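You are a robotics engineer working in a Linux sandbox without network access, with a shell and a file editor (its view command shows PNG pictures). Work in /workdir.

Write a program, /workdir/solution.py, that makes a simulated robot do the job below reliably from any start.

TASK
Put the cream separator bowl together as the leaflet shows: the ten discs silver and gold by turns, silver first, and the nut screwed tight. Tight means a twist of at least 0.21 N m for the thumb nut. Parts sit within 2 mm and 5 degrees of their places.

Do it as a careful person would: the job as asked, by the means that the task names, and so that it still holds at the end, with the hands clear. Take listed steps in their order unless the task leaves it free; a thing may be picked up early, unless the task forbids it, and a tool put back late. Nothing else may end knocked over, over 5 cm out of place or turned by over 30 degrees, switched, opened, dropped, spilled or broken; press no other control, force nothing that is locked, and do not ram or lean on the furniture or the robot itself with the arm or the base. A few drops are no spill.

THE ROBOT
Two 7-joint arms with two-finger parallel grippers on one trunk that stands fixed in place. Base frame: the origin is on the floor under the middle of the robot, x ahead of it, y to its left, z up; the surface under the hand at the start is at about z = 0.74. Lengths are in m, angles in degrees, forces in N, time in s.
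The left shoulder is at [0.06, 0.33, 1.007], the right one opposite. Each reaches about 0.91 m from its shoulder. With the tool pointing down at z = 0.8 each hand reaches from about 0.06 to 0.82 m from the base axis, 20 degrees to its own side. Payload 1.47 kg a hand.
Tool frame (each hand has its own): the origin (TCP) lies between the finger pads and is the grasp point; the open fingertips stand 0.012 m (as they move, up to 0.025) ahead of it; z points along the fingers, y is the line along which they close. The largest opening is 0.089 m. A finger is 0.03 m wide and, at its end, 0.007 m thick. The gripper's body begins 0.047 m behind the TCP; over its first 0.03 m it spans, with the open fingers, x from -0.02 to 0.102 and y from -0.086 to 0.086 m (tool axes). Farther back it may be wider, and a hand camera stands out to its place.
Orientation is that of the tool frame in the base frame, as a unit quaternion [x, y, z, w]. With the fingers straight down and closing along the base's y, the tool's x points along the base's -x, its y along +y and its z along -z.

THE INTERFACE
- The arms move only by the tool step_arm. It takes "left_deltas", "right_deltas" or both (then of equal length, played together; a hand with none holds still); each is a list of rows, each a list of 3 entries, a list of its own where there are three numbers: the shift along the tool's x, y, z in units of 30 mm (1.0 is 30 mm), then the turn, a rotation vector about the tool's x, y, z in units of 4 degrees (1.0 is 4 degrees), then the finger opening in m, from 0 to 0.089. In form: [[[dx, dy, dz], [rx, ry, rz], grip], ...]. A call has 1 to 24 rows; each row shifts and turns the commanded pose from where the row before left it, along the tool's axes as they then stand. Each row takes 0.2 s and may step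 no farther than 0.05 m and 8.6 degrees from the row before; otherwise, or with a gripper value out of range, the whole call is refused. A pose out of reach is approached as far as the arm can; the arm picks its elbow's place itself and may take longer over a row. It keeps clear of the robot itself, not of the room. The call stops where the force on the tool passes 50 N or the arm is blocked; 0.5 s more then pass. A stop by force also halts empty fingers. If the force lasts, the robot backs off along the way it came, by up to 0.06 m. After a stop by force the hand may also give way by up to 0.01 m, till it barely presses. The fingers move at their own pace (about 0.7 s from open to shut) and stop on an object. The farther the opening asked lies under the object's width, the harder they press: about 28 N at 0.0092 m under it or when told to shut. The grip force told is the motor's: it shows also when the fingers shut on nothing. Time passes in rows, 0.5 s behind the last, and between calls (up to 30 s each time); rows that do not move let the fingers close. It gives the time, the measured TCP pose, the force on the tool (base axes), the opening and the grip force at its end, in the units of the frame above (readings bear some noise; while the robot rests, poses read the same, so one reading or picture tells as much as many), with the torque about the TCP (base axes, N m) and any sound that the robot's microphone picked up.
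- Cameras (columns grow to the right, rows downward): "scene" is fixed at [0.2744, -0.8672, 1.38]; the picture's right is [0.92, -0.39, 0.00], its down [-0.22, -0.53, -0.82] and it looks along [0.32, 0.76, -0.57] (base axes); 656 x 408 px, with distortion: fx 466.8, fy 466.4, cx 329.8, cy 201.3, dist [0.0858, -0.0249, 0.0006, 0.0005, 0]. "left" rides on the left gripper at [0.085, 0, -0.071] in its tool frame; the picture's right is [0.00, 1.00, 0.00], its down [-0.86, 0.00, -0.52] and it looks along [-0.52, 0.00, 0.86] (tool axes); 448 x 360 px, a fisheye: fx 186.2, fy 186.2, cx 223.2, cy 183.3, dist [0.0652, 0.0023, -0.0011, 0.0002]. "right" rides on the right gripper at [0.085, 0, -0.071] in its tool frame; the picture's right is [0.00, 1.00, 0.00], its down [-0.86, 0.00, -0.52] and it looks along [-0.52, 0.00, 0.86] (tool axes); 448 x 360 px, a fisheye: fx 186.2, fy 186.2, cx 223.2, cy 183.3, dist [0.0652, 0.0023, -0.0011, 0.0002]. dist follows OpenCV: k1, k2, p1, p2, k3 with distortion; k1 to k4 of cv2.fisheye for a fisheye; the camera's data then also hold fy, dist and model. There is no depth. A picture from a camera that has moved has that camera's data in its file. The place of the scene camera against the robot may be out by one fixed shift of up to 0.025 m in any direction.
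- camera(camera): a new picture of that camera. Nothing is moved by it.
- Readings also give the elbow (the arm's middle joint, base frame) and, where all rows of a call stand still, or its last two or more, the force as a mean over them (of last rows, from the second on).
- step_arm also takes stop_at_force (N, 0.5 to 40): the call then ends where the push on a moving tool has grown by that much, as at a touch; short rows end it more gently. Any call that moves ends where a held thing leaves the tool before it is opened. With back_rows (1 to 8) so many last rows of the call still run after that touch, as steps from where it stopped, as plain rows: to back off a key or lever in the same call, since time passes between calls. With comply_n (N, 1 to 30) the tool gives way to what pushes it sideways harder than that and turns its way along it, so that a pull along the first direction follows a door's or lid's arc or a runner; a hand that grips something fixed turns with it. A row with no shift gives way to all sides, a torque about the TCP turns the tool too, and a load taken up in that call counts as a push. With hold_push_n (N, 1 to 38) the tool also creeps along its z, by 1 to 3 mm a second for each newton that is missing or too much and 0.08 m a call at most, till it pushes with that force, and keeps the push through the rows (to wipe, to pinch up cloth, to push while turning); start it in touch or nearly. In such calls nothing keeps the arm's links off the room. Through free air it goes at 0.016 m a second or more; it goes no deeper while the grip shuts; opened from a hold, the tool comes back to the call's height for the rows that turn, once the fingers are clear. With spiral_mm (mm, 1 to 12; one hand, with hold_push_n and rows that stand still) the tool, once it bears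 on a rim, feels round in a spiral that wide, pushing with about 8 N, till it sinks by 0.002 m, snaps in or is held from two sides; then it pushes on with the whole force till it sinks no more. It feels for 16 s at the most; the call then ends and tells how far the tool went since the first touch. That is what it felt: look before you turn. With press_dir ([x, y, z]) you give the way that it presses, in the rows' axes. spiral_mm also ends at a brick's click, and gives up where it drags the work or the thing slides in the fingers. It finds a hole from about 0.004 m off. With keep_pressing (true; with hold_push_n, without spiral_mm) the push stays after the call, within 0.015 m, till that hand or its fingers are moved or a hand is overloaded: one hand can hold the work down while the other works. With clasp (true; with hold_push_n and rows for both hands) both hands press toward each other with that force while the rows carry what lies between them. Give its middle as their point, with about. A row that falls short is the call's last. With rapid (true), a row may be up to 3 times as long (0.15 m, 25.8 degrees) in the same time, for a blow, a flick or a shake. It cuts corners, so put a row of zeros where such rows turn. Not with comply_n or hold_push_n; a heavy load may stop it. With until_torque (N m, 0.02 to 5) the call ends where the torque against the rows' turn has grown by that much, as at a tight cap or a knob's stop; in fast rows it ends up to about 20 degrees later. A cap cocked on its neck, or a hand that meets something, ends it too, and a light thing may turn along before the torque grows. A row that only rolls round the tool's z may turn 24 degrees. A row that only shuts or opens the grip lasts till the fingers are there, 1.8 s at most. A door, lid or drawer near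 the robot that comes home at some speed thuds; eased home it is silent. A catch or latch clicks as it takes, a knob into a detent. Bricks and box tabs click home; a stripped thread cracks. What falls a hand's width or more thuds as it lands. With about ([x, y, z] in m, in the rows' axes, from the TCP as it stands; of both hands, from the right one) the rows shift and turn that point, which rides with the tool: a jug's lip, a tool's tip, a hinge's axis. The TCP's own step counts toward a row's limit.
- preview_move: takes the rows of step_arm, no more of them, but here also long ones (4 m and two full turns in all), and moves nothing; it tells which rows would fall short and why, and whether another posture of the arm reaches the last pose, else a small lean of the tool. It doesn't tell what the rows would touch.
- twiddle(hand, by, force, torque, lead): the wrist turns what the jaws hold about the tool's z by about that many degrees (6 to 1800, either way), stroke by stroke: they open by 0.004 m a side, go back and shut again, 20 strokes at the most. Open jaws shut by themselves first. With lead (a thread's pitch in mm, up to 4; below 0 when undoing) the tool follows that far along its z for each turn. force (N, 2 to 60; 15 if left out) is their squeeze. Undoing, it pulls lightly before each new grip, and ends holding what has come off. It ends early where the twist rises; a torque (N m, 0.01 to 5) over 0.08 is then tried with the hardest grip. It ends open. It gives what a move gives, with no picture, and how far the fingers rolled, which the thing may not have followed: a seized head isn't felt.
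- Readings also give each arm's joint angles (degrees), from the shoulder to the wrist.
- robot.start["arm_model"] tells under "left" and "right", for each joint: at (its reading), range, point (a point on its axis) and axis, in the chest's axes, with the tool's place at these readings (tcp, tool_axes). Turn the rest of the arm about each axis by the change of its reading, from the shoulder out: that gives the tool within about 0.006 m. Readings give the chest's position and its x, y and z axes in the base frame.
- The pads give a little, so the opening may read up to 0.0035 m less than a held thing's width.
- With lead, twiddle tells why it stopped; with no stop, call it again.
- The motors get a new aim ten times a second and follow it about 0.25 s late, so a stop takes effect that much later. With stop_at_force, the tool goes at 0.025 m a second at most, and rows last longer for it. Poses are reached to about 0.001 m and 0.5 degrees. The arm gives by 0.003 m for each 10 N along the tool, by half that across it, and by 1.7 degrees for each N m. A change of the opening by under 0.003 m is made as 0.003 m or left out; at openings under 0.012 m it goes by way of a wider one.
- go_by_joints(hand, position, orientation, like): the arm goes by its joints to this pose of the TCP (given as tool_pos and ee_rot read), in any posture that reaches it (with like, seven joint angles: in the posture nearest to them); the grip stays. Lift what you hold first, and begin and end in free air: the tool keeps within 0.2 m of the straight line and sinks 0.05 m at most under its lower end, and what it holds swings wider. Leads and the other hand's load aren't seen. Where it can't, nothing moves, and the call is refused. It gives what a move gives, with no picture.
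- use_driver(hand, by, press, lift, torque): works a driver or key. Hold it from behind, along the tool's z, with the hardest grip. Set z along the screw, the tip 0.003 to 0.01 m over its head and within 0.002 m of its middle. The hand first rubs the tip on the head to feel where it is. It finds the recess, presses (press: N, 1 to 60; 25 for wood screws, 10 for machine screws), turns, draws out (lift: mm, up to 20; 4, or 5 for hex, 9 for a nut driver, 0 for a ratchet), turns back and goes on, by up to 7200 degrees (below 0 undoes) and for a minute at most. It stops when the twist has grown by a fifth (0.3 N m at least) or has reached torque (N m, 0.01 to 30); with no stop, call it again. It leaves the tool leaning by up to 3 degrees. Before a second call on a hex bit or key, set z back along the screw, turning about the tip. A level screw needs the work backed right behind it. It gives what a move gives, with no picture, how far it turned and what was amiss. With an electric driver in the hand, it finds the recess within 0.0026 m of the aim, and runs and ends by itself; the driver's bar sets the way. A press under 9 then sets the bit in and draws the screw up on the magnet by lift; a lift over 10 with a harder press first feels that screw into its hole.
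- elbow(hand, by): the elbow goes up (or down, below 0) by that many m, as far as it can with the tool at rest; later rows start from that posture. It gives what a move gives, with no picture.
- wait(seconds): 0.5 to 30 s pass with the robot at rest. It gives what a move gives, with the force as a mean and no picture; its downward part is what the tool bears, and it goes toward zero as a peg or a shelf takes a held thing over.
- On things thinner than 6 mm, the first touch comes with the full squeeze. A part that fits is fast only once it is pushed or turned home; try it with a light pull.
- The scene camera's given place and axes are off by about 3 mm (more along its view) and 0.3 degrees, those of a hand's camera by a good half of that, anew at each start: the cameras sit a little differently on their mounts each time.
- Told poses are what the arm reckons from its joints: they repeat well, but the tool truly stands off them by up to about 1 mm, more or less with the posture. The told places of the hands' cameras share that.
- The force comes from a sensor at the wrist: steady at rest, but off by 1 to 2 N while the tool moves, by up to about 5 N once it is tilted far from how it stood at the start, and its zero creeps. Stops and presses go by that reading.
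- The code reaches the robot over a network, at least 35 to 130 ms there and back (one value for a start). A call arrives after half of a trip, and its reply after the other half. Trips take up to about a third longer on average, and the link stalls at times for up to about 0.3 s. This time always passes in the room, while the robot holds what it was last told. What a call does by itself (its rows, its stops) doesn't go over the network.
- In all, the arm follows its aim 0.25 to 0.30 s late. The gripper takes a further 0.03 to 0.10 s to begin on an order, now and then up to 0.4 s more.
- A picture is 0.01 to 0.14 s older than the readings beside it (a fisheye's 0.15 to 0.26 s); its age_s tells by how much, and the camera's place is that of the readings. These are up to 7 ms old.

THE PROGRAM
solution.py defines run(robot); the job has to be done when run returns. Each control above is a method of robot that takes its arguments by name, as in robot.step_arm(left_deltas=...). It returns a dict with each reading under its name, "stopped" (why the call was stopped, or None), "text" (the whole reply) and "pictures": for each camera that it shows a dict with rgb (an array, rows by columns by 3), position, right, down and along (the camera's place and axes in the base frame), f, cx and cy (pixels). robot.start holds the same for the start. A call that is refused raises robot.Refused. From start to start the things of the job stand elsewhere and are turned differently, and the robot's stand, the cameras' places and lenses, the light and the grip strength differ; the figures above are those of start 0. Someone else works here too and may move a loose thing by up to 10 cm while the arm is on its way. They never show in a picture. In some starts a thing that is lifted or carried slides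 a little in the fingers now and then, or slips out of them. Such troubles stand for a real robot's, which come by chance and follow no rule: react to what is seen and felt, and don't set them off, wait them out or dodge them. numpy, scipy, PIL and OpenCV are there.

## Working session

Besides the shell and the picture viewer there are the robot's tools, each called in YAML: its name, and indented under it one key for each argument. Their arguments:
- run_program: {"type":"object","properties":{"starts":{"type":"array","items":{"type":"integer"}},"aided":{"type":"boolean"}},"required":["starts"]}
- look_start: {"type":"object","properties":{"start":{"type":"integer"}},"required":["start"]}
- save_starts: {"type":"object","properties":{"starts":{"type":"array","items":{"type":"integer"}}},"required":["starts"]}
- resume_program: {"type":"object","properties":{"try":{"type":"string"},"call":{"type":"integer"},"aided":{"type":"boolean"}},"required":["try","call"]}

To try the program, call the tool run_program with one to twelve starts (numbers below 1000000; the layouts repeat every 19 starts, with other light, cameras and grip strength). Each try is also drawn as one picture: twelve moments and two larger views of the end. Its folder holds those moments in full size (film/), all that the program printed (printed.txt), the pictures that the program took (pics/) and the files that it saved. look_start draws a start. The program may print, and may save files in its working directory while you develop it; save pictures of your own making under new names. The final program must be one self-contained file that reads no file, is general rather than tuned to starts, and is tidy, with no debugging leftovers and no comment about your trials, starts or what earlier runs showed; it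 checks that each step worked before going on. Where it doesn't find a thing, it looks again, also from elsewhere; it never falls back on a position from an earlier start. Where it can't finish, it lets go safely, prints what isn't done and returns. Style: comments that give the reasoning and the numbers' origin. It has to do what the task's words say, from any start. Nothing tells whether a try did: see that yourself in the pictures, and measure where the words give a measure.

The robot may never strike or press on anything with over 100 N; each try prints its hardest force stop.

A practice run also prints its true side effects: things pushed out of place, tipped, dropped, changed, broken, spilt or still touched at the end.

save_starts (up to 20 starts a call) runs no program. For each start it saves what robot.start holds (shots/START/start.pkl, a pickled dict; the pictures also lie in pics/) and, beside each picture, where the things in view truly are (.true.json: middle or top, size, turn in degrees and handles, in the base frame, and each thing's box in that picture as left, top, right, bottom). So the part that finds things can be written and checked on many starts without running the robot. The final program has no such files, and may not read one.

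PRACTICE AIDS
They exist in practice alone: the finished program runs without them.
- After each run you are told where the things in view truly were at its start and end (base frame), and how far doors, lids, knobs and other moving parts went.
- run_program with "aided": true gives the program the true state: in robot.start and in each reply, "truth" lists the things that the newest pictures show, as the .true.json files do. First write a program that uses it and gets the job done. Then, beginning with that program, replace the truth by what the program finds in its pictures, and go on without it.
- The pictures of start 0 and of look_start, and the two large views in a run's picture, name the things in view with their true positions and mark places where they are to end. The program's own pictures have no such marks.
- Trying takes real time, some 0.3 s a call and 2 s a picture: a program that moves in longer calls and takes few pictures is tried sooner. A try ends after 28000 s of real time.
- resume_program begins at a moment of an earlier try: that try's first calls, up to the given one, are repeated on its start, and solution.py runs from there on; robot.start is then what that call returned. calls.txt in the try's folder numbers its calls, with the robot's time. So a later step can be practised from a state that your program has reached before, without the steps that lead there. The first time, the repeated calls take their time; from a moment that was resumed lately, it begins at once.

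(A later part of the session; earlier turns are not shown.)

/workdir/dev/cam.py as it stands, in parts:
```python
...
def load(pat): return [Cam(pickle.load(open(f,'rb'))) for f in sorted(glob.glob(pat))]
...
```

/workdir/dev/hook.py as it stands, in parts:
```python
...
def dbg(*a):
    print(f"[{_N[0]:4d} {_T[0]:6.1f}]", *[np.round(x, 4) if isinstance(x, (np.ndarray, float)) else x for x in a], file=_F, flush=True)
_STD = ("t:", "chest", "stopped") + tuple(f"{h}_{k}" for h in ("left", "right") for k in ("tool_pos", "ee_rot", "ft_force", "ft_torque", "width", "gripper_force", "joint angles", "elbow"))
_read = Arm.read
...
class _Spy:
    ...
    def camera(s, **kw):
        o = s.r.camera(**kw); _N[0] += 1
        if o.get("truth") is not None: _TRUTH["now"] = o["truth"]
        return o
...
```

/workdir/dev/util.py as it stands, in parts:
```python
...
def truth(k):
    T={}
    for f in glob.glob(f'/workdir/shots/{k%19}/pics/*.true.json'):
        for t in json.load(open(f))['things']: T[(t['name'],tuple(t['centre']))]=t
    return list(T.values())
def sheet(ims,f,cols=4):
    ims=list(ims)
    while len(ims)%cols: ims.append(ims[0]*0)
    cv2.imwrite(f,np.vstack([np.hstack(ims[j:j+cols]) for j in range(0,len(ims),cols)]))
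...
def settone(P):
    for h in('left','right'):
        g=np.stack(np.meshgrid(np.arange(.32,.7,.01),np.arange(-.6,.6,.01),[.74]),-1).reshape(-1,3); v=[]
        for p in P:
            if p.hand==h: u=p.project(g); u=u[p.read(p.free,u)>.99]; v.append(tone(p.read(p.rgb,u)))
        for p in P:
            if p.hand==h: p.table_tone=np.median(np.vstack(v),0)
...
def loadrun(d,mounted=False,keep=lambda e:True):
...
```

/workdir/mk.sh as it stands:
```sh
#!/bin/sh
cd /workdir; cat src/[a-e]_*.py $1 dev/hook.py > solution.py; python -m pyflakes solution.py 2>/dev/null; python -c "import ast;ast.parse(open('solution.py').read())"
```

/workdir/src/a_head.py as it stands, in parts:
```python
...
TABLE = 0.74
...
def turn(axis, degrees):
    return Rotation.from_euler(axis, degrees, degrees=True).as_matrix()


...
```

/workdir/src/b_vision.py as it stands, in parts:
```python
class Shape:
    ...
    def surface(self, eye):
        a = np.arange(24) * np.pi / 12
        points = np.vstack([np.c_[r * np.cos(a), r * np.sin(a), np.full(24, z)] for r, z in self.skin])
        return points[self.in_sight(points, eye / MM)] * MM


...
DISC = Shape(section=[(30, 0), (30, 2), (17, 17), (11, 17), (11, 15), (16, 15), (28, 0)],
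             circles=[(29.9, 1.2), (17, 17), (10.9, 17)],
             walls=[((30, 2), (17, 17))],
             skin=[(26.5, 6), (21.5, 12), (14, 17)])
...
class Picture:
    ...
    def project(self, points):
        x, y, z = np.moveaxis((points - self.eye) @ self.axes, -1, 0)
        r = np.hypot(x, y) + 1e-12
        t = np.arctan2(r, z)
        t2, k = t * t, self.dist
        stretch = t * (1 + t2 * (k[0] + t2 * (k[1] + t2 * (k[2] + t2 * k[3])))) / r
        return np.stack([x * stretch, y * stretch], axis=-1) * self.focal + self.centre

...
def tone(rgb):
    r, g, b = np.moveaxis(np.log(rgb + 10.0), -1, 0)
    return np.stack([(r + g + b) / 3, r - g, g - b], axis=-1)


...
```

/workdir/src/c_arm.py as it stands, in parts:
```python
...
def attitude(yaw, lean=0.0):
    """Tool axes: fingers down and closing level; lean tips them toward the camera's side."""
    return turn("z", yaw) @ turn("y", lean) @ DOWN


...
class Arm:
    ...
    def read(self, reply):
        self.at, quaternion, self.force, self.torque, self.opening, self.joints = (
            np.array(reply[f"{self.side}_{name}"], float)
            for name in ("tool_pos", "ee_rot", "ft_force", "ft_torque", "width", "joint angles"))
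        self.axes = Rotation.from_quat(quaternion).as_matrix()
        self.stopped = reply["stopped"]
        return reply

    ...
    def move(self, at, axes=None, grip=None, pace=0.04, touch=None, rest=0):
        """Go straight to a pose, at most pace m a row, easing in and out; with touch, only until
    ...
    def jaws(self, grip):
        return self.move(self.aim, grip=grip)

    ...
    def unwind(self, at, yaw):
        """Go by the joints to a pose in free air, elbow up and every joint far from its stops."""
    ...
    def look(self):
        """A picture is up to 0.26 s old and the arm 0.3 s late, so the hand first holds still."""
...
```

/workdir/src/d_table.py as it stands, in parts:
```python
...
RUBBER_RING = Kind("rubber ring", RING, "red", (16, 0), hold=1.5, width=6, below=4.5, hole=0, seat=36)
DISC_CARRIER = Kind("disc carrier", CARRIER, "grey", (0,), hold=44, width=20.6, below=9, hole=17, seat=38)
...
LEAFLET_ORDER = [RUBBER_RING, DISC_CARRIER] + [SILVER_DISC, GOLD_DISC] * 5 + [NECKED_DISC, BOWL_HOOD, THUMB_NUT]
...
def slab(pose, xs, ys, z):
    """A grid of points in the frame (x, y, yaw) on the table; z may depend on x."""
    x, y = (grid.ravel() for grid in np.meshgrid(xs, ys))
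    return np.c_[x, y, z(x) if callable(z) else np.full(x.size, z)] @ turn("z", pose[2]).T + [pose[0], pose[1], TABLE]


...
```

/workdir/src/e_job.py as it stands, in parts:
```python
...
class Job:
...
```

run_program:
  starts: [40]
  aided: true

```text
start 40: the program ran to its end; ended at 30 s after 12 calls; force stops 0; side effects: none; picture: runs/021_start40/film.png
truly, at the start (base frame, m): rubber ring middle [0.68, -0.005, 0.757], turned -104.0 degrees; disc carrier middle [0.646, 0.126, 0.769], turned 6.0 degrees; silver disc middle [0.428, 0.355, 0.771], turned -90.0 degrees; gold disc middle [0.479, -0.137, 0.771], turned -99.0 degrees; silver disc middle [0.428, 0.269, 0.771], turned -90.0 degrees; gold disc middle [0.466, -0.222, 0.771], turned -99.0 degrees; silver disc middle [0.428, 0.183, 0.771], turned -90.0 degrees; gold disc middle [0.453, -0.307, 0.771], turned -99.0 degrees; silver disc middle [0.512, 0.354, 0.771], turned -90.0 degrees; gold disc middle [0.562, -0.15, 0.771], turned -99.0 degrees; silver disc middle [0.512, 0.268, 0.771], turned -90.0 degrees; gold disc middle [0.549, -0.235, 0.771], turned -99.0 degrees; necked disc middle [0.512, 0.182, 0.777], turned -90.0 degrees; bowl hood middle [0.715, -0.161, 0.775], turned -82.0 degrees; thumb nut middle [0.747, -0.285, 0.747], turned 51.0 degrees; peg board middle [0.47, 0.269, 0.763], turned -90.0 degrees
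truly, at the end (base frame, m): rubber ring middle [0.68, -0.005, 0.757], turned -104.0 degrees; disc carrier middle [0.646, 0.126, 0.769], turned 6.0 degrees; silver disc middle [0.428, 0.355, 0.771], turned -90.0 degrees; gold disc middle [0.479, -0.137, 0.771], turned -99.0 degrees; silver disc middle [0.428, 0.269, 0.771], turned -90.0 degrees; gold disc middle [0.466, -0.222, 0.771], turned -99.0 degrees; silver disc middle [0.428, 0.183, 0.771], turned -90.0 degrees; gold disc middle [0.453, -0.307, 0.771], turned -99.0 degrees; silver disc middle [0.512, 0.354, 0.771], turned -90.0 degrees; gold disc middle [0.562, -0.15, 0.771], turned -99.0 degrees; silver disc middle [0.512, 0.268, 0.771], turned -90.0 degrees; gold disc middle [0.549, -0.235, 0.771], turned -99.0 degrees; necked disc middle [0.512, 0.182, 0.777], turned -90.0 degrees; bowl hood middle [0.715, -0.161, 0.775], turned -82.0 degrees; thumb nut middle [0.747, -0.285, 0.747], turned 51.0 degrees; ring rest middle [0.68, -0.005, 0.748], turned -104.0 degrees
```

```bash
cd /workdir && tr -s ' ' < runs/021_start40/log.txt | cut -c1-500 | head -24
```

```text
[ 2 10.9] preview 20 right hand would fall short: row 19 (row 19: the arm is stretched; short by 0.005 m and 0.0 degrees; no clear posture reaches the last pose from here; it does with the tool turned by [-1.0, -15.0, 0.0] degrees about the base axes)
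[ 3 15.5] < right ['right hand out of reach, approached as far as the arm can: row 19 (row 19: the arm is stretched; short by 0.005 m and 0.0 degrees)', "right joints allow a turn about the tool's z of: [50.0, -300.0]"] [0.6772 0.0194 0.9016] [0.4 0. 0.1] 0.0889
[ 3 15.5] played 20 [0.6772 0.0194 0.9016] [ 25.3 69. 23.9 21. -22.3 91.6 128.9] ['text', 't', 'right hand out of reach, approached as far as the arm can', "right joints allow a turn about the tool's z of", 'truth', 'pictures']
[ 3 15.5] lag right [-4.8 -6.6 1.6] 0.2911 [ 25.3 69. 23.9 21. -22.3 91.6 128.9]
[ 4 16.6] < right ['left_mean force: [-0.06, -0.29, 0.3]', 'right_mean force: [-0.19, 0.06, 0.09]', "right joints allow a turn about the tool's z of: [50.0, -310.0]"] [0.677 0.0194 0.9016] [-0.3 0. 0.2] 0.0889
[ 4 16.6] played 2 [0.677 0.0194 0.9016] [ 25.2 68.9 24. 21.2 -22.2 91.5 128.8] ['text', 't', 'left_mean force', 'right_mean force', "right joints allow a turn about the tool's z of", 'truth', 'pictures']
[ 4 16.6] lag right [-5. -6.6 1.6] 0.2501 [ 25.2 68.9 24. 21.2 -22.2 91.5 128.8]
[ 5 17.7] < right ['left_mean force: [-0.02, -0.29, 0.34]', 'right_mean force: [-0.21, 0.05, 0.07]', "right joints allow a turn about the tool's z of: [50.0, -310.0]"] [0.677 0.0194 0.9016] [-0.2 0. 0. ] 0.0889
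[ 5 17.7] played 2 [0.677 0.0194 0.9016] [ 25.2 68.9 24. 21.2 -22.2 91.5 128.8] ['text', 't', 'left_mean force', 'right_mean force', "right joints allow a turn about the tool's z of", 'truth', 'pictures']
[ 5 17.7] lag right [-5. -6.6 1.6] 0.2501 [ 25.2 68.9 24. 21.2 -22.2 91.5 128.8]
[ 6 18.8] < right ['left_mean force: [-0.01, -0.29, 0.33]', 'right_mean force: [-0.18, 0.05, 0.05]', "right joints allow a turn about the tool's z of: [50.0, -310.0]"] [0.677 0.0194 0.9016] [-0.2 0.1 0.2] 0.0889
[ 6 18.8] played 2 [0.677 0.0194 0.9016] [ 25.2 68.9 24. 21.2 -22.2 91.5 128.8] ['text', 't', 'left_mean force', 'right_mean force', "right joints allow a turn about the tool's z of", 'truth', 'pictures']
[ 6 18.8] lag right [-5. -6.6 1.6] 0.2501 [ 25.2 68.9 24. 21.2 -22.2 91.5 128.8]
[ 7 20.0] < right ['left_mean force: [-0.04, -0.28, 0.34]', 'right_mean force: [-0.19, 0.04, 0.04]', "right joints allow a turn about the tool's z of: [50.0, -310.0]"] [0.677 0.0194 0.9016] [-0.2 0.1 0. ] 0.0889
[ 7 20.0] played 2 [0.677 0.0194 0.9016] [ 25.2 68.9 24. 21.2 -22.2 91.5 128.8] ['text', 't', 'left_mean force', 'right_mean force', "right joints allow a turn about the tool's z of", 'truth', 'pictures']
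[ 7 20.0] preview 24 every row is in reach
[ 8 25.6] < right ["right joints allow a turn about the tool's z of: [190.0, -220.0]"] [0.6559 0.0054 0.9007] [0.2 0.2 0.3] 0.016
[ 8 25.6] played 24 [0.6559 0.0054 0.9007] [ 26.5 29.8 4.5 96.9 -17.4 29.3 27.4] ['text', 't', "right joints allow a turn about the tool's z of", 'truth', 'pictures']
[ 8 25.6] preview 16 every row is in reach
[ 9 29.7] < right ["right joints allow a turn about the tool's z of: [270.0, -150.0]"] [ 0.6439 -0.0018 0.9005] [ 0.3 0. -0.2] 0.016
[ 9 29.7] played 16 [ 0.6439 -0.0018 0.9005] [-23. 44.6 55.7 101. -3.9 27.2 -57.1] ['text', 't', "right joints allow a turn about the tool's z of", 'truth', 'pictures']
[ 9 29.7] cpu 0.0312
```

```bash
cd /workdir && python - <<'E'
s=open('dev/hook.py').read()
s=s.replace('"joint angles", "elbow"))','"joint angles", "elbow", "mean force")) + ("left joints allow", "right joints allow")')
open('dev/hook.py','w').write(s)
E
cat > dev/e13.py <<'E'
def run(robot):
    job=Job(robot); L,R=job.arms
    for arm in job.arms: arm.unwind([0.42, 0.4 * arm.sign, 1.03], -75 * arm.sign)
    def gj(a,at,ax,like=None):
        try:
            a.read(robot.go_by_joints(hand=a.side,position=list(at),orientation=Rotation.from_matrix(ax).as_quat().tolist(),**({'like':like} if like else {}))); a.aim,a.aim_axes=np.array(at),ax; dbg('gj',a.side,a.at,a.joints)
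        except robot.Refused as e: dbg('refused',e)
    c=np.array([0.48,0,1.05])
    L.jaws(0.06); R.jaws(0.076)
    L.move([0.48,0.2,1.05],attitude(90)); dbg(L.move(c+[0,0.014,0],attitude(90,90)),L.joints)
    R.move([0.48,-0.25,1.05],attitude(-90)); dbg(R.move(c+[0,-0.12,0],attitude(-90,90)),R.joints)
    dbg(R.move(R.aim,attitude(-90,90)@turn('z',90)),R.joints)
    R.look(); robot.camera(camera='scene')
    for d in (0.06,0.04,0.03,0.02,0.014,0.008):
        dbg(d,R.move(c+[0,-d,0],pace=0.005,touch=4),R.at,R.force)
    R.look(); L.look(); robot.camera(camera='scene')
    R.jaws(0.06); dbg(R.opening,R.force); L.jaws(0.08)
    dbg(L.move(c+[0,0.12,0]))
E
./mk.sh dev/e13.py
```

```text
(no output)
```

run_program:
  starts: [40]
  aided: true

```text
start 40: the program ran to its end; ended at 60 s after 28 calls; force stops 0; side effects: none; picture: runs/022_start40/film.png
truly, at the start (base frame, m): rubber ring middle [0.68, -0.005, 0.757], turned -104.0 degrees; disc carrier middle [0.646, 0.126, 0.769], turned 6.0 degrees; silver disc middle [0.428, 0.355, 0.771], turned -90.0 degrees; gold disc middle [0.479, -0.137, 0.771], turned -99.0 degrees; silver disc middle [0.428, 0.269, 0.771], turned -90.0 degrees; gold disc middle [0.466, -0.222, 0.771], turned -99.0 degrees; silver disc middle [0.428, 0.183, 0.771], turned -90.0 degrees; gold disc middle [0.453, -0.307, 0.771], turned -99.0 degrees; silver disc middle [0.512, 0.354, 0.771], turned -90.0 degrees; gold disc middle [0.562, -0.15, 0.771], turned -99.0 degrees; silver disc middle [0.512, 0.268, 0.771], turned -90.0 degrees; gold disc middle [0.549, -0.235, 0.771], turned -99.0 degrees; necked disc middle [0.512, 0.182, 0.777], turned -90.0 degrees; bowl hood middle [0.715, -0.161, 0.775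], turned -82.0 degrees; thumb nut middle [0.747, -0.285, 0.747], turned 51.0 degrees; peg board middle [0.47, 0.269, 0.763], turned -90.0 degrees
truly, at the end (base frame, m): rubber ring middle [0.68, -0.005, 0.757], turned -104.0 degrees; disc carrier middle [0.646, 0.126, 0.769], turned 6.0 degrees; silver disc middle [0.428, 0.355, 0.771], turned -90.0 degrees; gold disc middle [0.479, -0.137, 0.771], turned -99.0 degrees; silver disc middle [0.428, 0.269, 0.771], turned -90.0 degrees; gold disc middle [0.466, -0.222, 0.771], turned -99.0 degrees; silver disc middle [0.428, 0.183, 0.771], turned -90.0 degrees; gold disc middle [0.453, -0.307, 0.771], turned -99.0 degrees; silver disc middle [0.512, 0.354, 0.771], turned -90.0 degrees; gold disc middle [0.562, -0.15, 0.771], turned -99.0 degrees; silver disc middle [0.512, 0.268, 0.771], turned -90.0 degrees; gold disc middle [0.549, -0.235, 0.771], turned -99.0 degrees; necked disc middle [0.512, 0.182, 0.777], turned -90.0 degrees; bowl hood middle [0.715, -0.161, 0.775], turned -82.0 degrees; thumb nut middle [0.747, -0.285, 0.747], turned 51.0 degrees; peg board middle [0.47, 0.269, 0.763], turned -90.0 degrees
```

```bash
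cd /workdir && tr -s ' ' < runs/022_start40/log.txt | cut -c1-400 | head -30; ls runs/022_start40/pics/*.png
```

```text
[ 7 26.7] True [ 14.5 5.1 -3.8 130.2 97.6 82.7 -135.9]
[ 10 39.7] True [ 8.6 4.1 -14.6 131.5 86.4 94.7 -135.7]
[ 11 43.8] True [ 7.3 4.4 -13.3 131.4 86.4 94.9 -45.9]
[ 15 48.1] 0.06 True [ 0.4797 -0.06 1.0501] [0.2 0. 0. ]
[ 16 49.6] 0.04 True [ 0.4795 -0.0401 1.0503] [ 0.2 0. -0.2]
[ 17 50.9] 0.03 True [ 0.4798 -0.0297 1.0502] [ 0.3 0. -0.4]
[ 18 52.0] 0.02 True [ 0.4792 -0.0199 1.0502] [ 0.2 0.5 -0.2]
[ 19 53.0] 0.014 True [ 0.4795 -0.014 1.0499] [ 0. 0.3 -0.3]
[ 20 54.1] 0.008 True [ 0.4796 -0.0078 1.0502] [ 0.1 0.2 -0.1]
[ 26 57.6] 0.0601 [0. 0.3 0.1]
[ 28 60.2] True
[ 28 60.2] cpu 0.1538
runs/022_start40/pics/000_left.png
runs/022_start40/pics/000_right.png
runs/022_start40/pics/000_scene.png
runs/022_start40/pics/019_right.png
runs/022_start40/pics/021_scene.png
runs/022_start40/pics/030_right.png
runs/022_start40/pics/033_left.png
runs/022_start40/pics/034_scene.png
```

```bash
cd /workdir && python - <<'E'
import cv2,numpy as np
d='runs/022_start40/pics/'
a=[cv2.imread(d+f+'.png') for f in('019_right','030_right','033_left')]
s=cv2.imread(d+'034_scene.png'); s=cv2.resize(s,(579,360))
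cv2.imwrite('v/a.png',np.vstack([np.hstack(a[:2]),np.hstack([a[2],s[:,60:508]])]))
E
```

```text
(no output)
```

View /workdir/v/a.png

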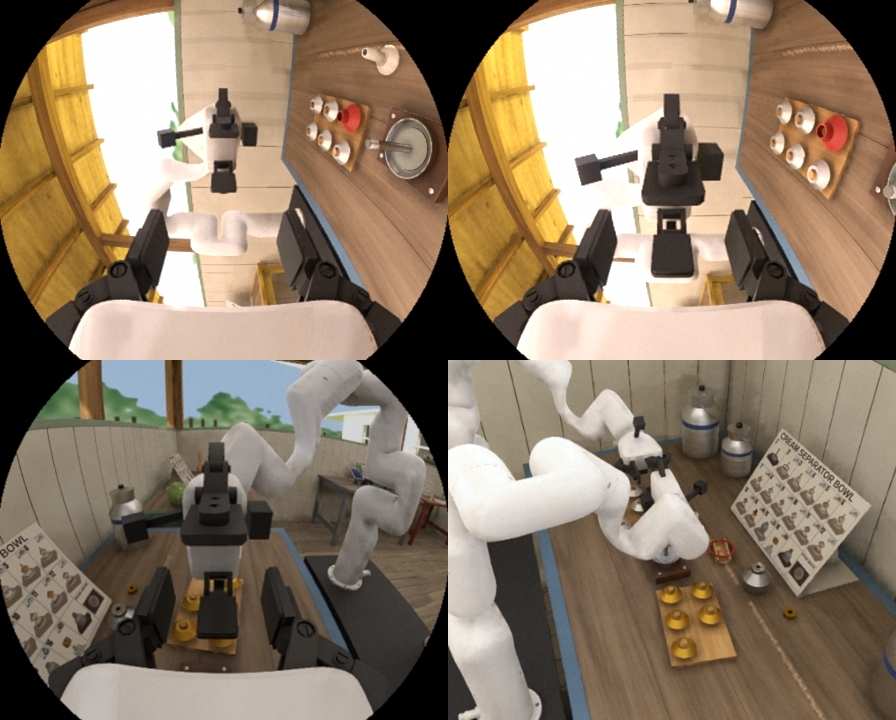

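```bash
cd /workdir && cat > dev/t6.py <<'E'
exec(open('dev/util.py').read())
import collections
names=collections.Counter()
for s in range(19):
    T=truth(s)
    for d in glob.glob('runs/01[15]_start*'):
        if int(d.split('start')[1])%19==s:
            for f in glob.glob(d+'/pics/*.true.json')[:40]: T+=json.load(open(f))['things']
    U={(t['name'],tuple(t['centre'][:2])):t for t in T}
    cans=[t for t in U.values() if 'can' in t['name']]; parts=[t for t in U.values() if t['name'] in('disc carrier','bowl hood','thumb nut')]
    names.update({t['name'] for t in T})
    print(s,[(t['name'][:4],t['centre'][:2],round(min(np.hypot(*(np.array(t['centre'][:2])-p['centre'][:2])) for p in parts),2)) for t in cans])
print(names); print({t['name']:t['size'] for t in U.values()})
E
python dev/t6.py
```

```text
0 []
1 []
2 []
3 []
4 []
5 []
6 []
7 []
8 []
9 []
10 []
11 []
12 []
13 []
14 []
15 []
16 []
17 []
18 []
Counter({'rubber ring': 19, 'thumb nut': 19, 'disc carrier': 19, 'gold disc': 19, 'necked disc': 19, 'bowl hood': 19, 'silver disc': 19, 'peg board': 18})
{'rubber ring': [0.078, 0.078, 0.003], 'disc carrier': [0.06, 0.06, 0.059], 'silver disc': [0.06, 0.06, 0.017], 'gold disc': [0.06, 0.06, 0.017], 'necked disc': [0.064, 0.064, 0.033], 'bowl hood': [0.078, 0.078, 0.071], 'thumb nut': [0.032, 0.032, 0.014], 'peg board': [0.242, 0.154, 0.046]}
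```

```bash
cd /workdir && cat > dev/t6.py <<'E'
exec(open('dev/util.py').read())
ims=[]
for d in sorted(glob.glob('runs/020_start*'))[2:]:
    P=loadrun(d,keep=lambda e:e['n']<36)
    for p in (P[1],P[6]):
        im=p.rgb[...,::-1].copy(); s=1 if p.hand=='left' else -1
        for x in (0.7,0.8,0.9,1.0):
            for y in (0.4,0.5,0.6,0.7):
                u=p.project(np.array([x,y*s,0.74])); cv2.circle(im,tuple(u.astype(int)),2,(0,0,255) if (x,y)==(0.8,0.5) else (0,255,0),-1)
        ims.append(im[:260])
sheet(ims,'v/a.png',4)
E
python dev/t6.py; grep -h -o '"name": "[a-z ]*can[^}]*' runs/020*/pics/*.true.json runs/018*/pics/*.true.json | cut -c1-110 | sort | uniq -c | sort -rn | head
```

```text
grep: runs/020*/pics/*.true.json: No such file or directory
grep: runs/018*/pics/*.true.json: No such file or directory
```

View /workdir/v/a.png

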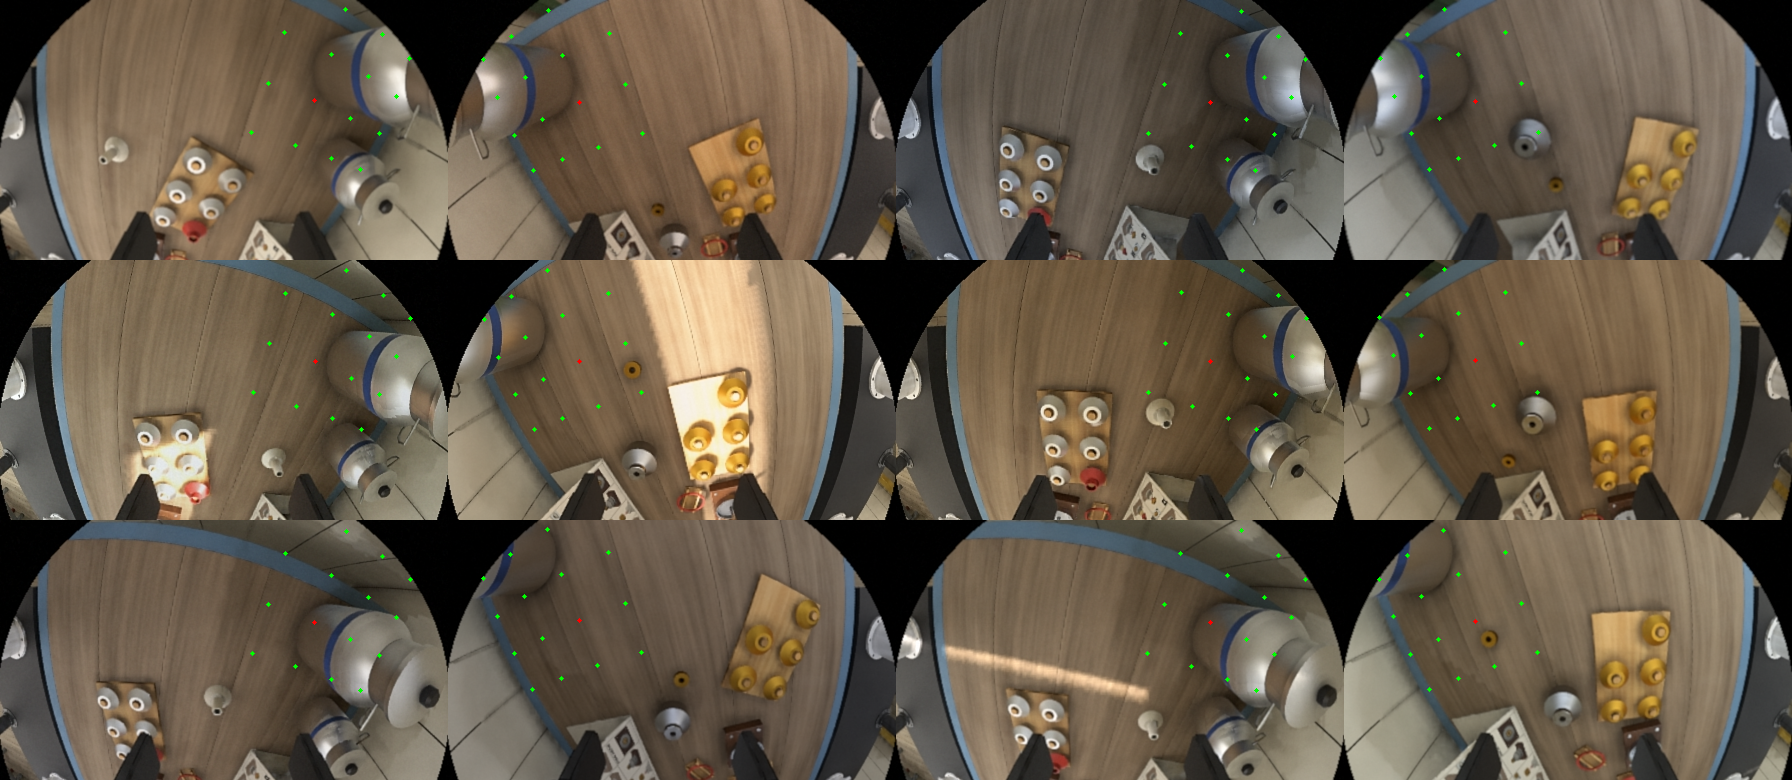

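```bash
cd /workdir && cat > dev/t6.py <<'E'
exec(open('dev/util.py').read())
def score(P,grid,r,z):
    tot=np.zeros(len(grid)); w=np.zeros(len(grid))+10
    for p in P:
        b=np.arctan2(p.eye[1]-grid[:,1],p.eye[0]-grid[:,0])[:,None]+np.radians(np.arange(-60,61,15))
        pts=np.dstack([grid[:,:1]+r*np.cos(b),grid[:,1:]+r*np.sin(b),np.full(b.shape,TABLE+z)])
        u=p.project(pts); f=p.read(p.free,u)
        t=tone(p.read(p.rgb,u))-p.table_tone
        tot+=(f*(t[...,2]<-0.55)).sum(1); w+=f.sum(1)
    return tot/w
for d,base in (('runs/020_start47',(0.51,-0.1)),('runs/020_start43',(0.51,0)),('runs/020_start44',(0.56,-0.05))):
    P=loadrun(d,keep=lambda e:e['n']<36); settone(P)
    for c in ((0.33,0.58),(0.40,0.42),(0.34,-0.58)):
        c=np.array(c)+base; g=c+np.stack(np.meshgrid(np.arange(-.06,.06,.004),np.arange(-.06,.06,.004)),-1).reshape(-1,2); R=[]
        for r in np.arange(0.04,0.085,0.005):
            for z in np.arange(0.07,0.17,0.005):
                s=score(P,g,r,z); R.append((s.max().round(2),r.round(3),z.round(3),*(g[s.argmax()]-base).round(3)))
        print(d[-2:],[tuple(map(float,r)) for r in sorted(R)[-2:]])
E
python dev/t6.py
```

```text
47 [(0.46, 0.045, 0.13, 0.302, 0.58), (0.5, 0.04, 0.125, 0.302, 0.572)]
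47 [(0.37, 0.04, 0.095, 0.38, 0.396), (0.37, 0.045, 0.09, 0.392, 0.4)]
47 [(0.29, 0.05, 0.095, 0.368, -0.568), (0.29, 0.055, 0.08, 0.384, -0.58)]
43 [(0.52, 0.05, 0.13, 0.306, 0.568), (0.52, 0.055, 0.125, 0.314, 0.572)]
43 [(0.46, 0.04, 0.09, 0.384, 0.396), (0.47, 0.045, 0.09, 0.388, 0.4)]
43 [(0.51, 0.065, 0.125, 0.348, -0.572), (0.52, 0.05, 0.125, 0.336, -0.56)]
44 [(0.55, 0.04, 0.125, 0.298, 0.572), (0.56, 0.04, 0.13, 0.294, 0.568)]
44 [(0.38, 0.04, 0.09, 0.384, 0.4), (0.39, 0.045, 0.09, 0.388, 0.4)]
44 [(0.44, 0.04, 0.08, 0.376, -0.564), (0.44, 0.04, 0.09, 0.364, -0.56)]
```

```bash
cd /workdir && cat > dev/t6.py <<'E'
exec(open('dev/util.py').read())
ims=[]
for d in sorted(glob.glob('runs/020_start*'))+sorted(glob.glob('runs/015_start*')):
    P=loadrun(d,keep=lambda e:e['n']<36)[:10]; settone(P)
    im=np.zeros((190,330,3),np.uint8)
    for k,z in enumerate((0.09,0.125)):
        g=slab((0,0,0),np.arange(0.2,1.1,0.005),np.arange(-0.8,0.8,0.005),z); v=0
        for p in P:
            u=p.project(g); v=v+p.read(p.free,u)*(tone(p.read(p.rgb,u))[:,2]-p.table_tone[2]<-0.65)
        for q in g[v>1.5]: im[int((1.1-q[0])*200),int((0.8-q[1])*200),k+1]=255
    im[-1]=255; im[:,-1]=255; ims.append(im)
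sheet(ims,'v/a.png',4)
E
python dev/t6.py
```

```text
(no output)
```

View /workdir/v/a.png

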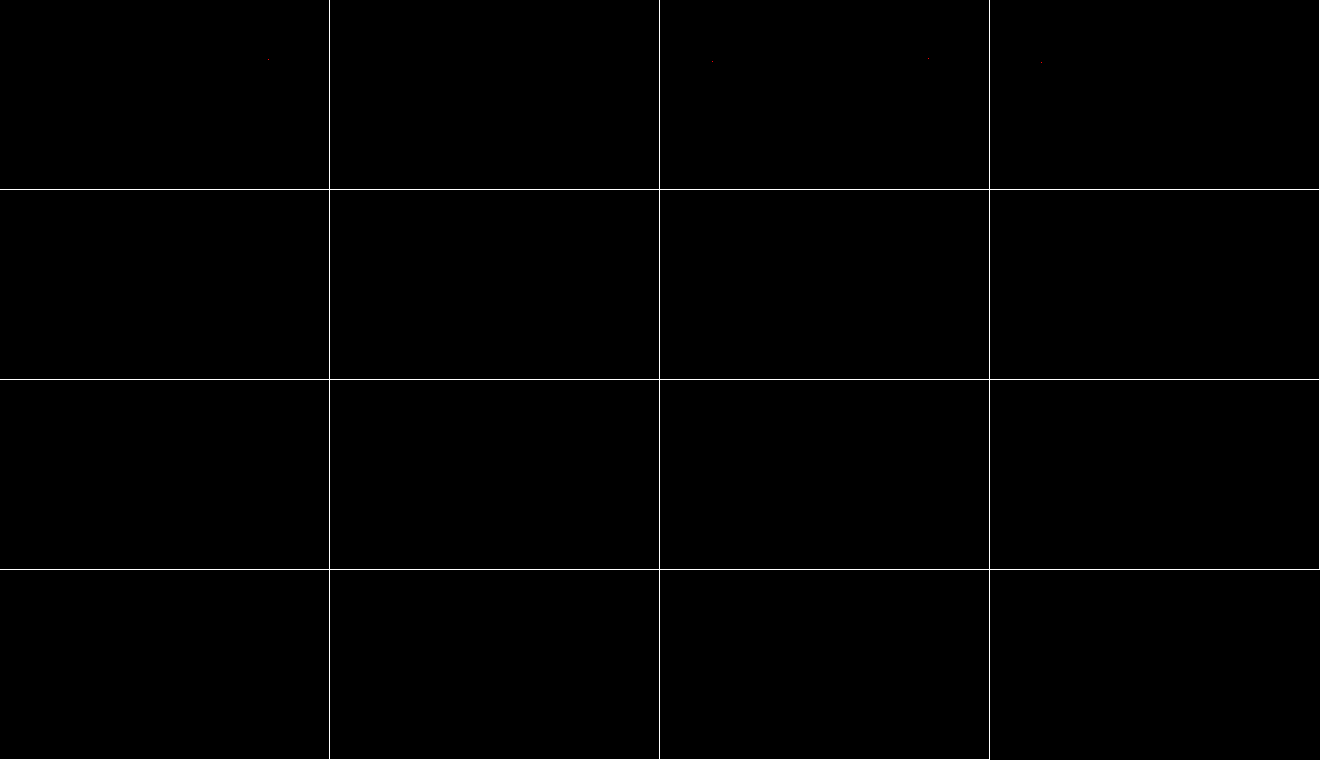

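```bash
cd /workdir && sed -i 's/(tone(p.read(p.rgb,u))\[:,2\]-p.table_tone\[2\]<-0.65)/((tone(p.read(p.rgb,u))-p.table_tone)[:,2]<-0.5)/' dev/t6.py && python dev/t6.py && python -c "
import cv2;im=cv2.imread('v/a.png');cv2.imwrite('v/a.png',im[:570])"
```

```text
(no output)
```

View /workdir/v/a.png

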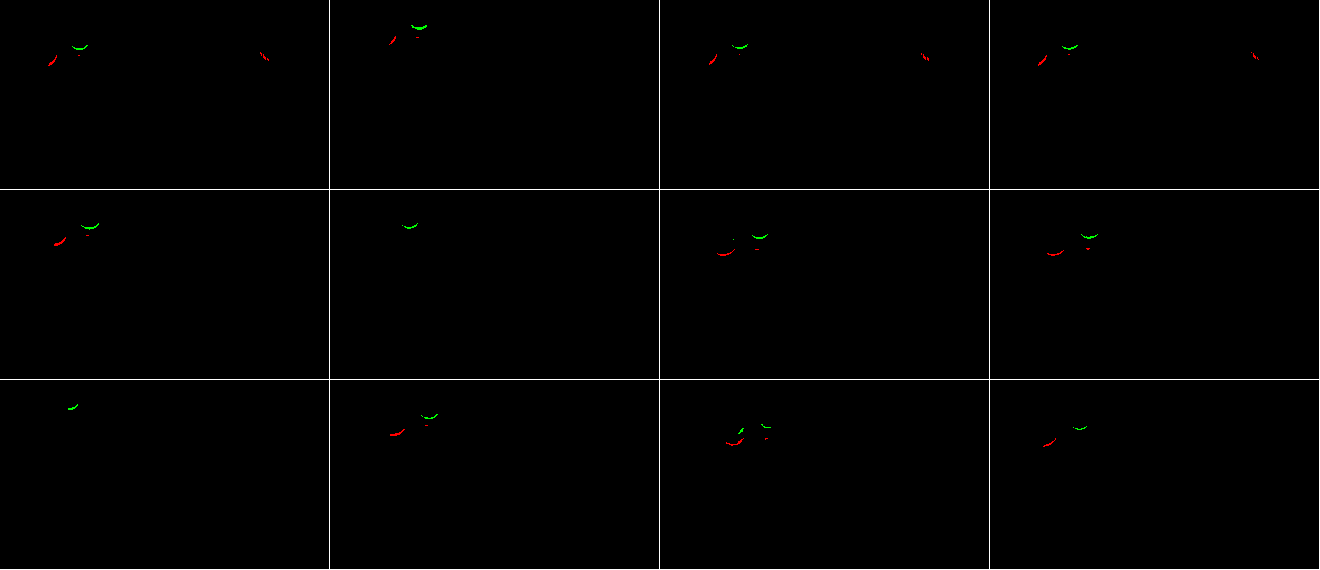

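```bash
cd /workdir && sed -i 's/g\[v>1.5\]/g[v>0.5]/' dev/t6.py && python dev/t6.py && python -c "
import cv2;im=cv2.imread('v/a.png');cv2.imwrite('v/a.png',im[:570])"
```

```text
(no output)
```

View /workdir/v/a.png

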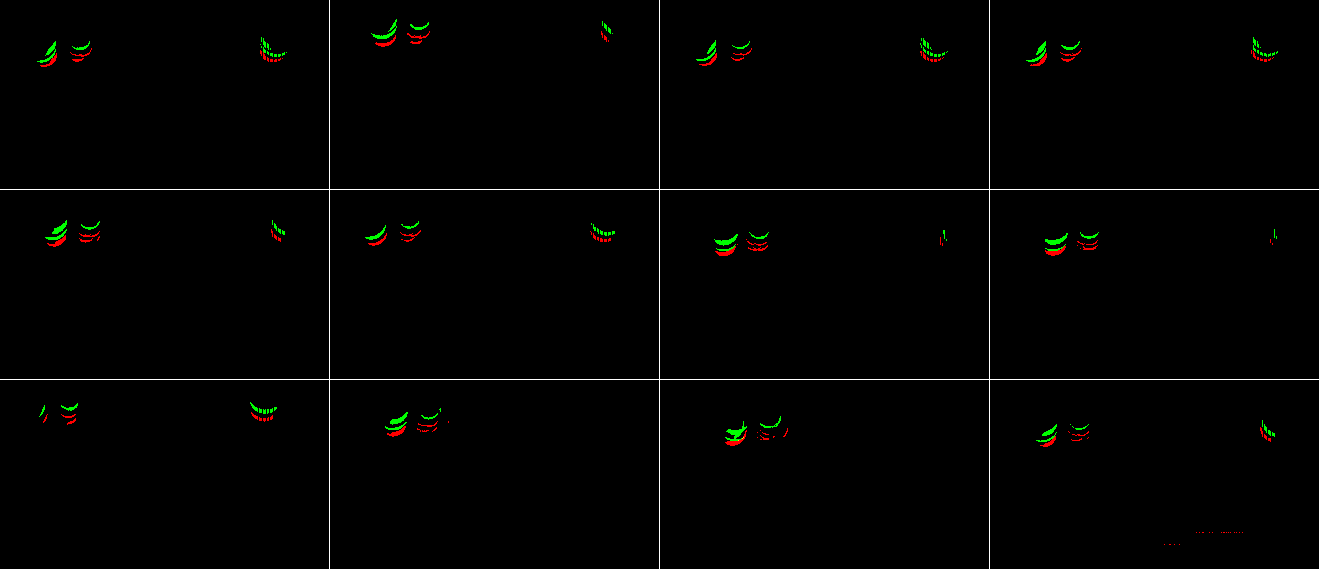

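```bash
cd /workdir && cat > dev/t7.py <<'E'
exec(open('dev/util.py').read())
K={k.name:k for k in LEAFLET_ORDER}; R={}
for d in sorted(glob.glob('runs/020_start4[2347]'))+['runs/018_start39','runs/017_start38']+sorted(glob.glob('runs/015_start*')):
    P=loadrun(d,mounted=True,keep=lambda e:e['tag'] in('pick','let_go','run') or e['n']<36)
    if '015' in d: settone(P)
    for p in P:
        T=[t for t in p.e['truth'] or [] if t['name'] in K and t['tilt']<3]
        for t in T:
            pl=np.r_[t['centre'][:2],t['foot_top_z'][0]]; k=K[t['name']]
            if np.linalg.norm(p.eye-pl)>0.42 or p.eye[2]-pl[2]<0.7*np.linalg.norm(p.eye-pl): continue
            if any(o is not t and np.hypot(*(np.array(o['centre'][:2])-pl[:2]))<0.01 and o['centre'][2]>t['centre'][2] and (o['name']!='disc carrier' or k is RUBBER_RING) for o in T): continue
            if k is DISC_CARRIER and pl[2]>0.76 and p.e['stage']!=k.name: continue
            if k.shape is DISC and np.hypot(*(p.tool[0][:2]-pl[:2]))>0.02 and pl[2]>0.77: continue
            u=p.project(pl+k.shape.surface(p.eye-pl)); u=u[p.read(p.free,u)>.99]
            if len(u)<20: continue
            v=tone(p.read(p.rgb,u))-p.table_tone
            dark=v[v[:,0]<=np.median(v[:,0])]
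            R.setdefault(k.name,[]).append(np.r_[np.median(v,0)[1:],np.median(dark,0)[1:],np.percentile(v,75,axis=0)[1:]])
    del P
np.set_printoptions(precision=2,suppress=True,linewidth=200)
for k,v in R.items(): print(k,len(v)); print(np.percentile(v,[0,2,50,98,100],axis=0).T.round(2).tolist())
E
python dev/t7.py
```

```text
disc carrier 64
[[-0.14, -0.13, -0.1, 0.06, 0.07], [-0.22, -0.13, -0.09, 0.13, 0.14], [-0.14, -0.11, -0.09, 0.07, 0.08], [-0.22, -0.12, -0.07, 0.16, 0.18], [-0.14, -0.11, -0.09, 0.07, 0.08], [-0.22, -0.12, -0.07, 0.16, 0.18]]
silver disc 476
[[-0.18, -0.14, -0.09, 0.12, 0.16], [-0.19, -0.17, -0.1, 0.18, 0.22], [-0.14, -0.12, -0.03, 0.18, 0.22], [-0.15, -0.13, -0.04, 0.26, 0.35], [-0.14, -0.11, -0.02, 0.19, 0.22], [-0.15, -0.13, -0.03, 0.28, 0.36]]
necked disc 102
[[-0.13, -0.11, 0.75, 0.94, 0.99], [-0.15, -0.13, -0.0, 0.24, 0.27], [-0.1, -0.05, 0.81, 0.97, 1.0], [-0.11, -0.06, 0.02, 0.25, 0.27], [-0.1, -0.05, 0.82, 1.0, 1.03], [-0.11, -0.07, 0.06, 0.28, 0.31]]
rubber ring 75
[[0.43, 0.45, 0.64, 0.8, 0.81], [-0.05, -0.04, 0.01, 0.25, 0.27], [0.44, 0.48, 0.68, 0.83, 0.84], [-0.04, -0.04, 0.02, 0.27, 0.34], [0.52, 0.54, 0.69, 0.83, 0.84], [-0.03, -0.03, 0.04, 0.32, 0.33]]
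gold disc 499
[[-0.12, 0.04, 0.14, 0.38, 0.43], [0.05, 0.41, 0.75, 1.06, 1.12], [0.11, 0.12, 0.18, 0.43, 0.51], [0.46, 0.62, 0.81, 1.2, 1.39], [0.11, 0.12, 0.18, 0.45, 0.5], [0.55, 0.74, 0.84, 1.21, 1.38]]
bowl hood 56
[[-0.17, -0.16, -0.12, 0.12, 0.13], [-0.23, -0.22, -0.13, 0.23, 0.23], [-0.13, -0.13, -0.08, 0.13, 0.14], [-0.15, -0.15, -0.1, 0.24, 0.25], [-0.13, -0.13, -0.08, 0.13, 0.14], [-0.16, -0.14, -0.1, 0.28, 0.32]]
thumb nut 58
[[0.04, 0.06, 0.13, 0.35, 0.37], [0.6, 0.62, 0.8, 1.08, 1.15], [0.05, 0.06, 0.14, 0.36, 0.38], [0.61, 0.63, 0.83, 1.16, 1.22], [0.05, 0.06, 0.14, 0.36, 0.38], [0.62, 0.67, 0.83, 1.16, 1.22]]
```

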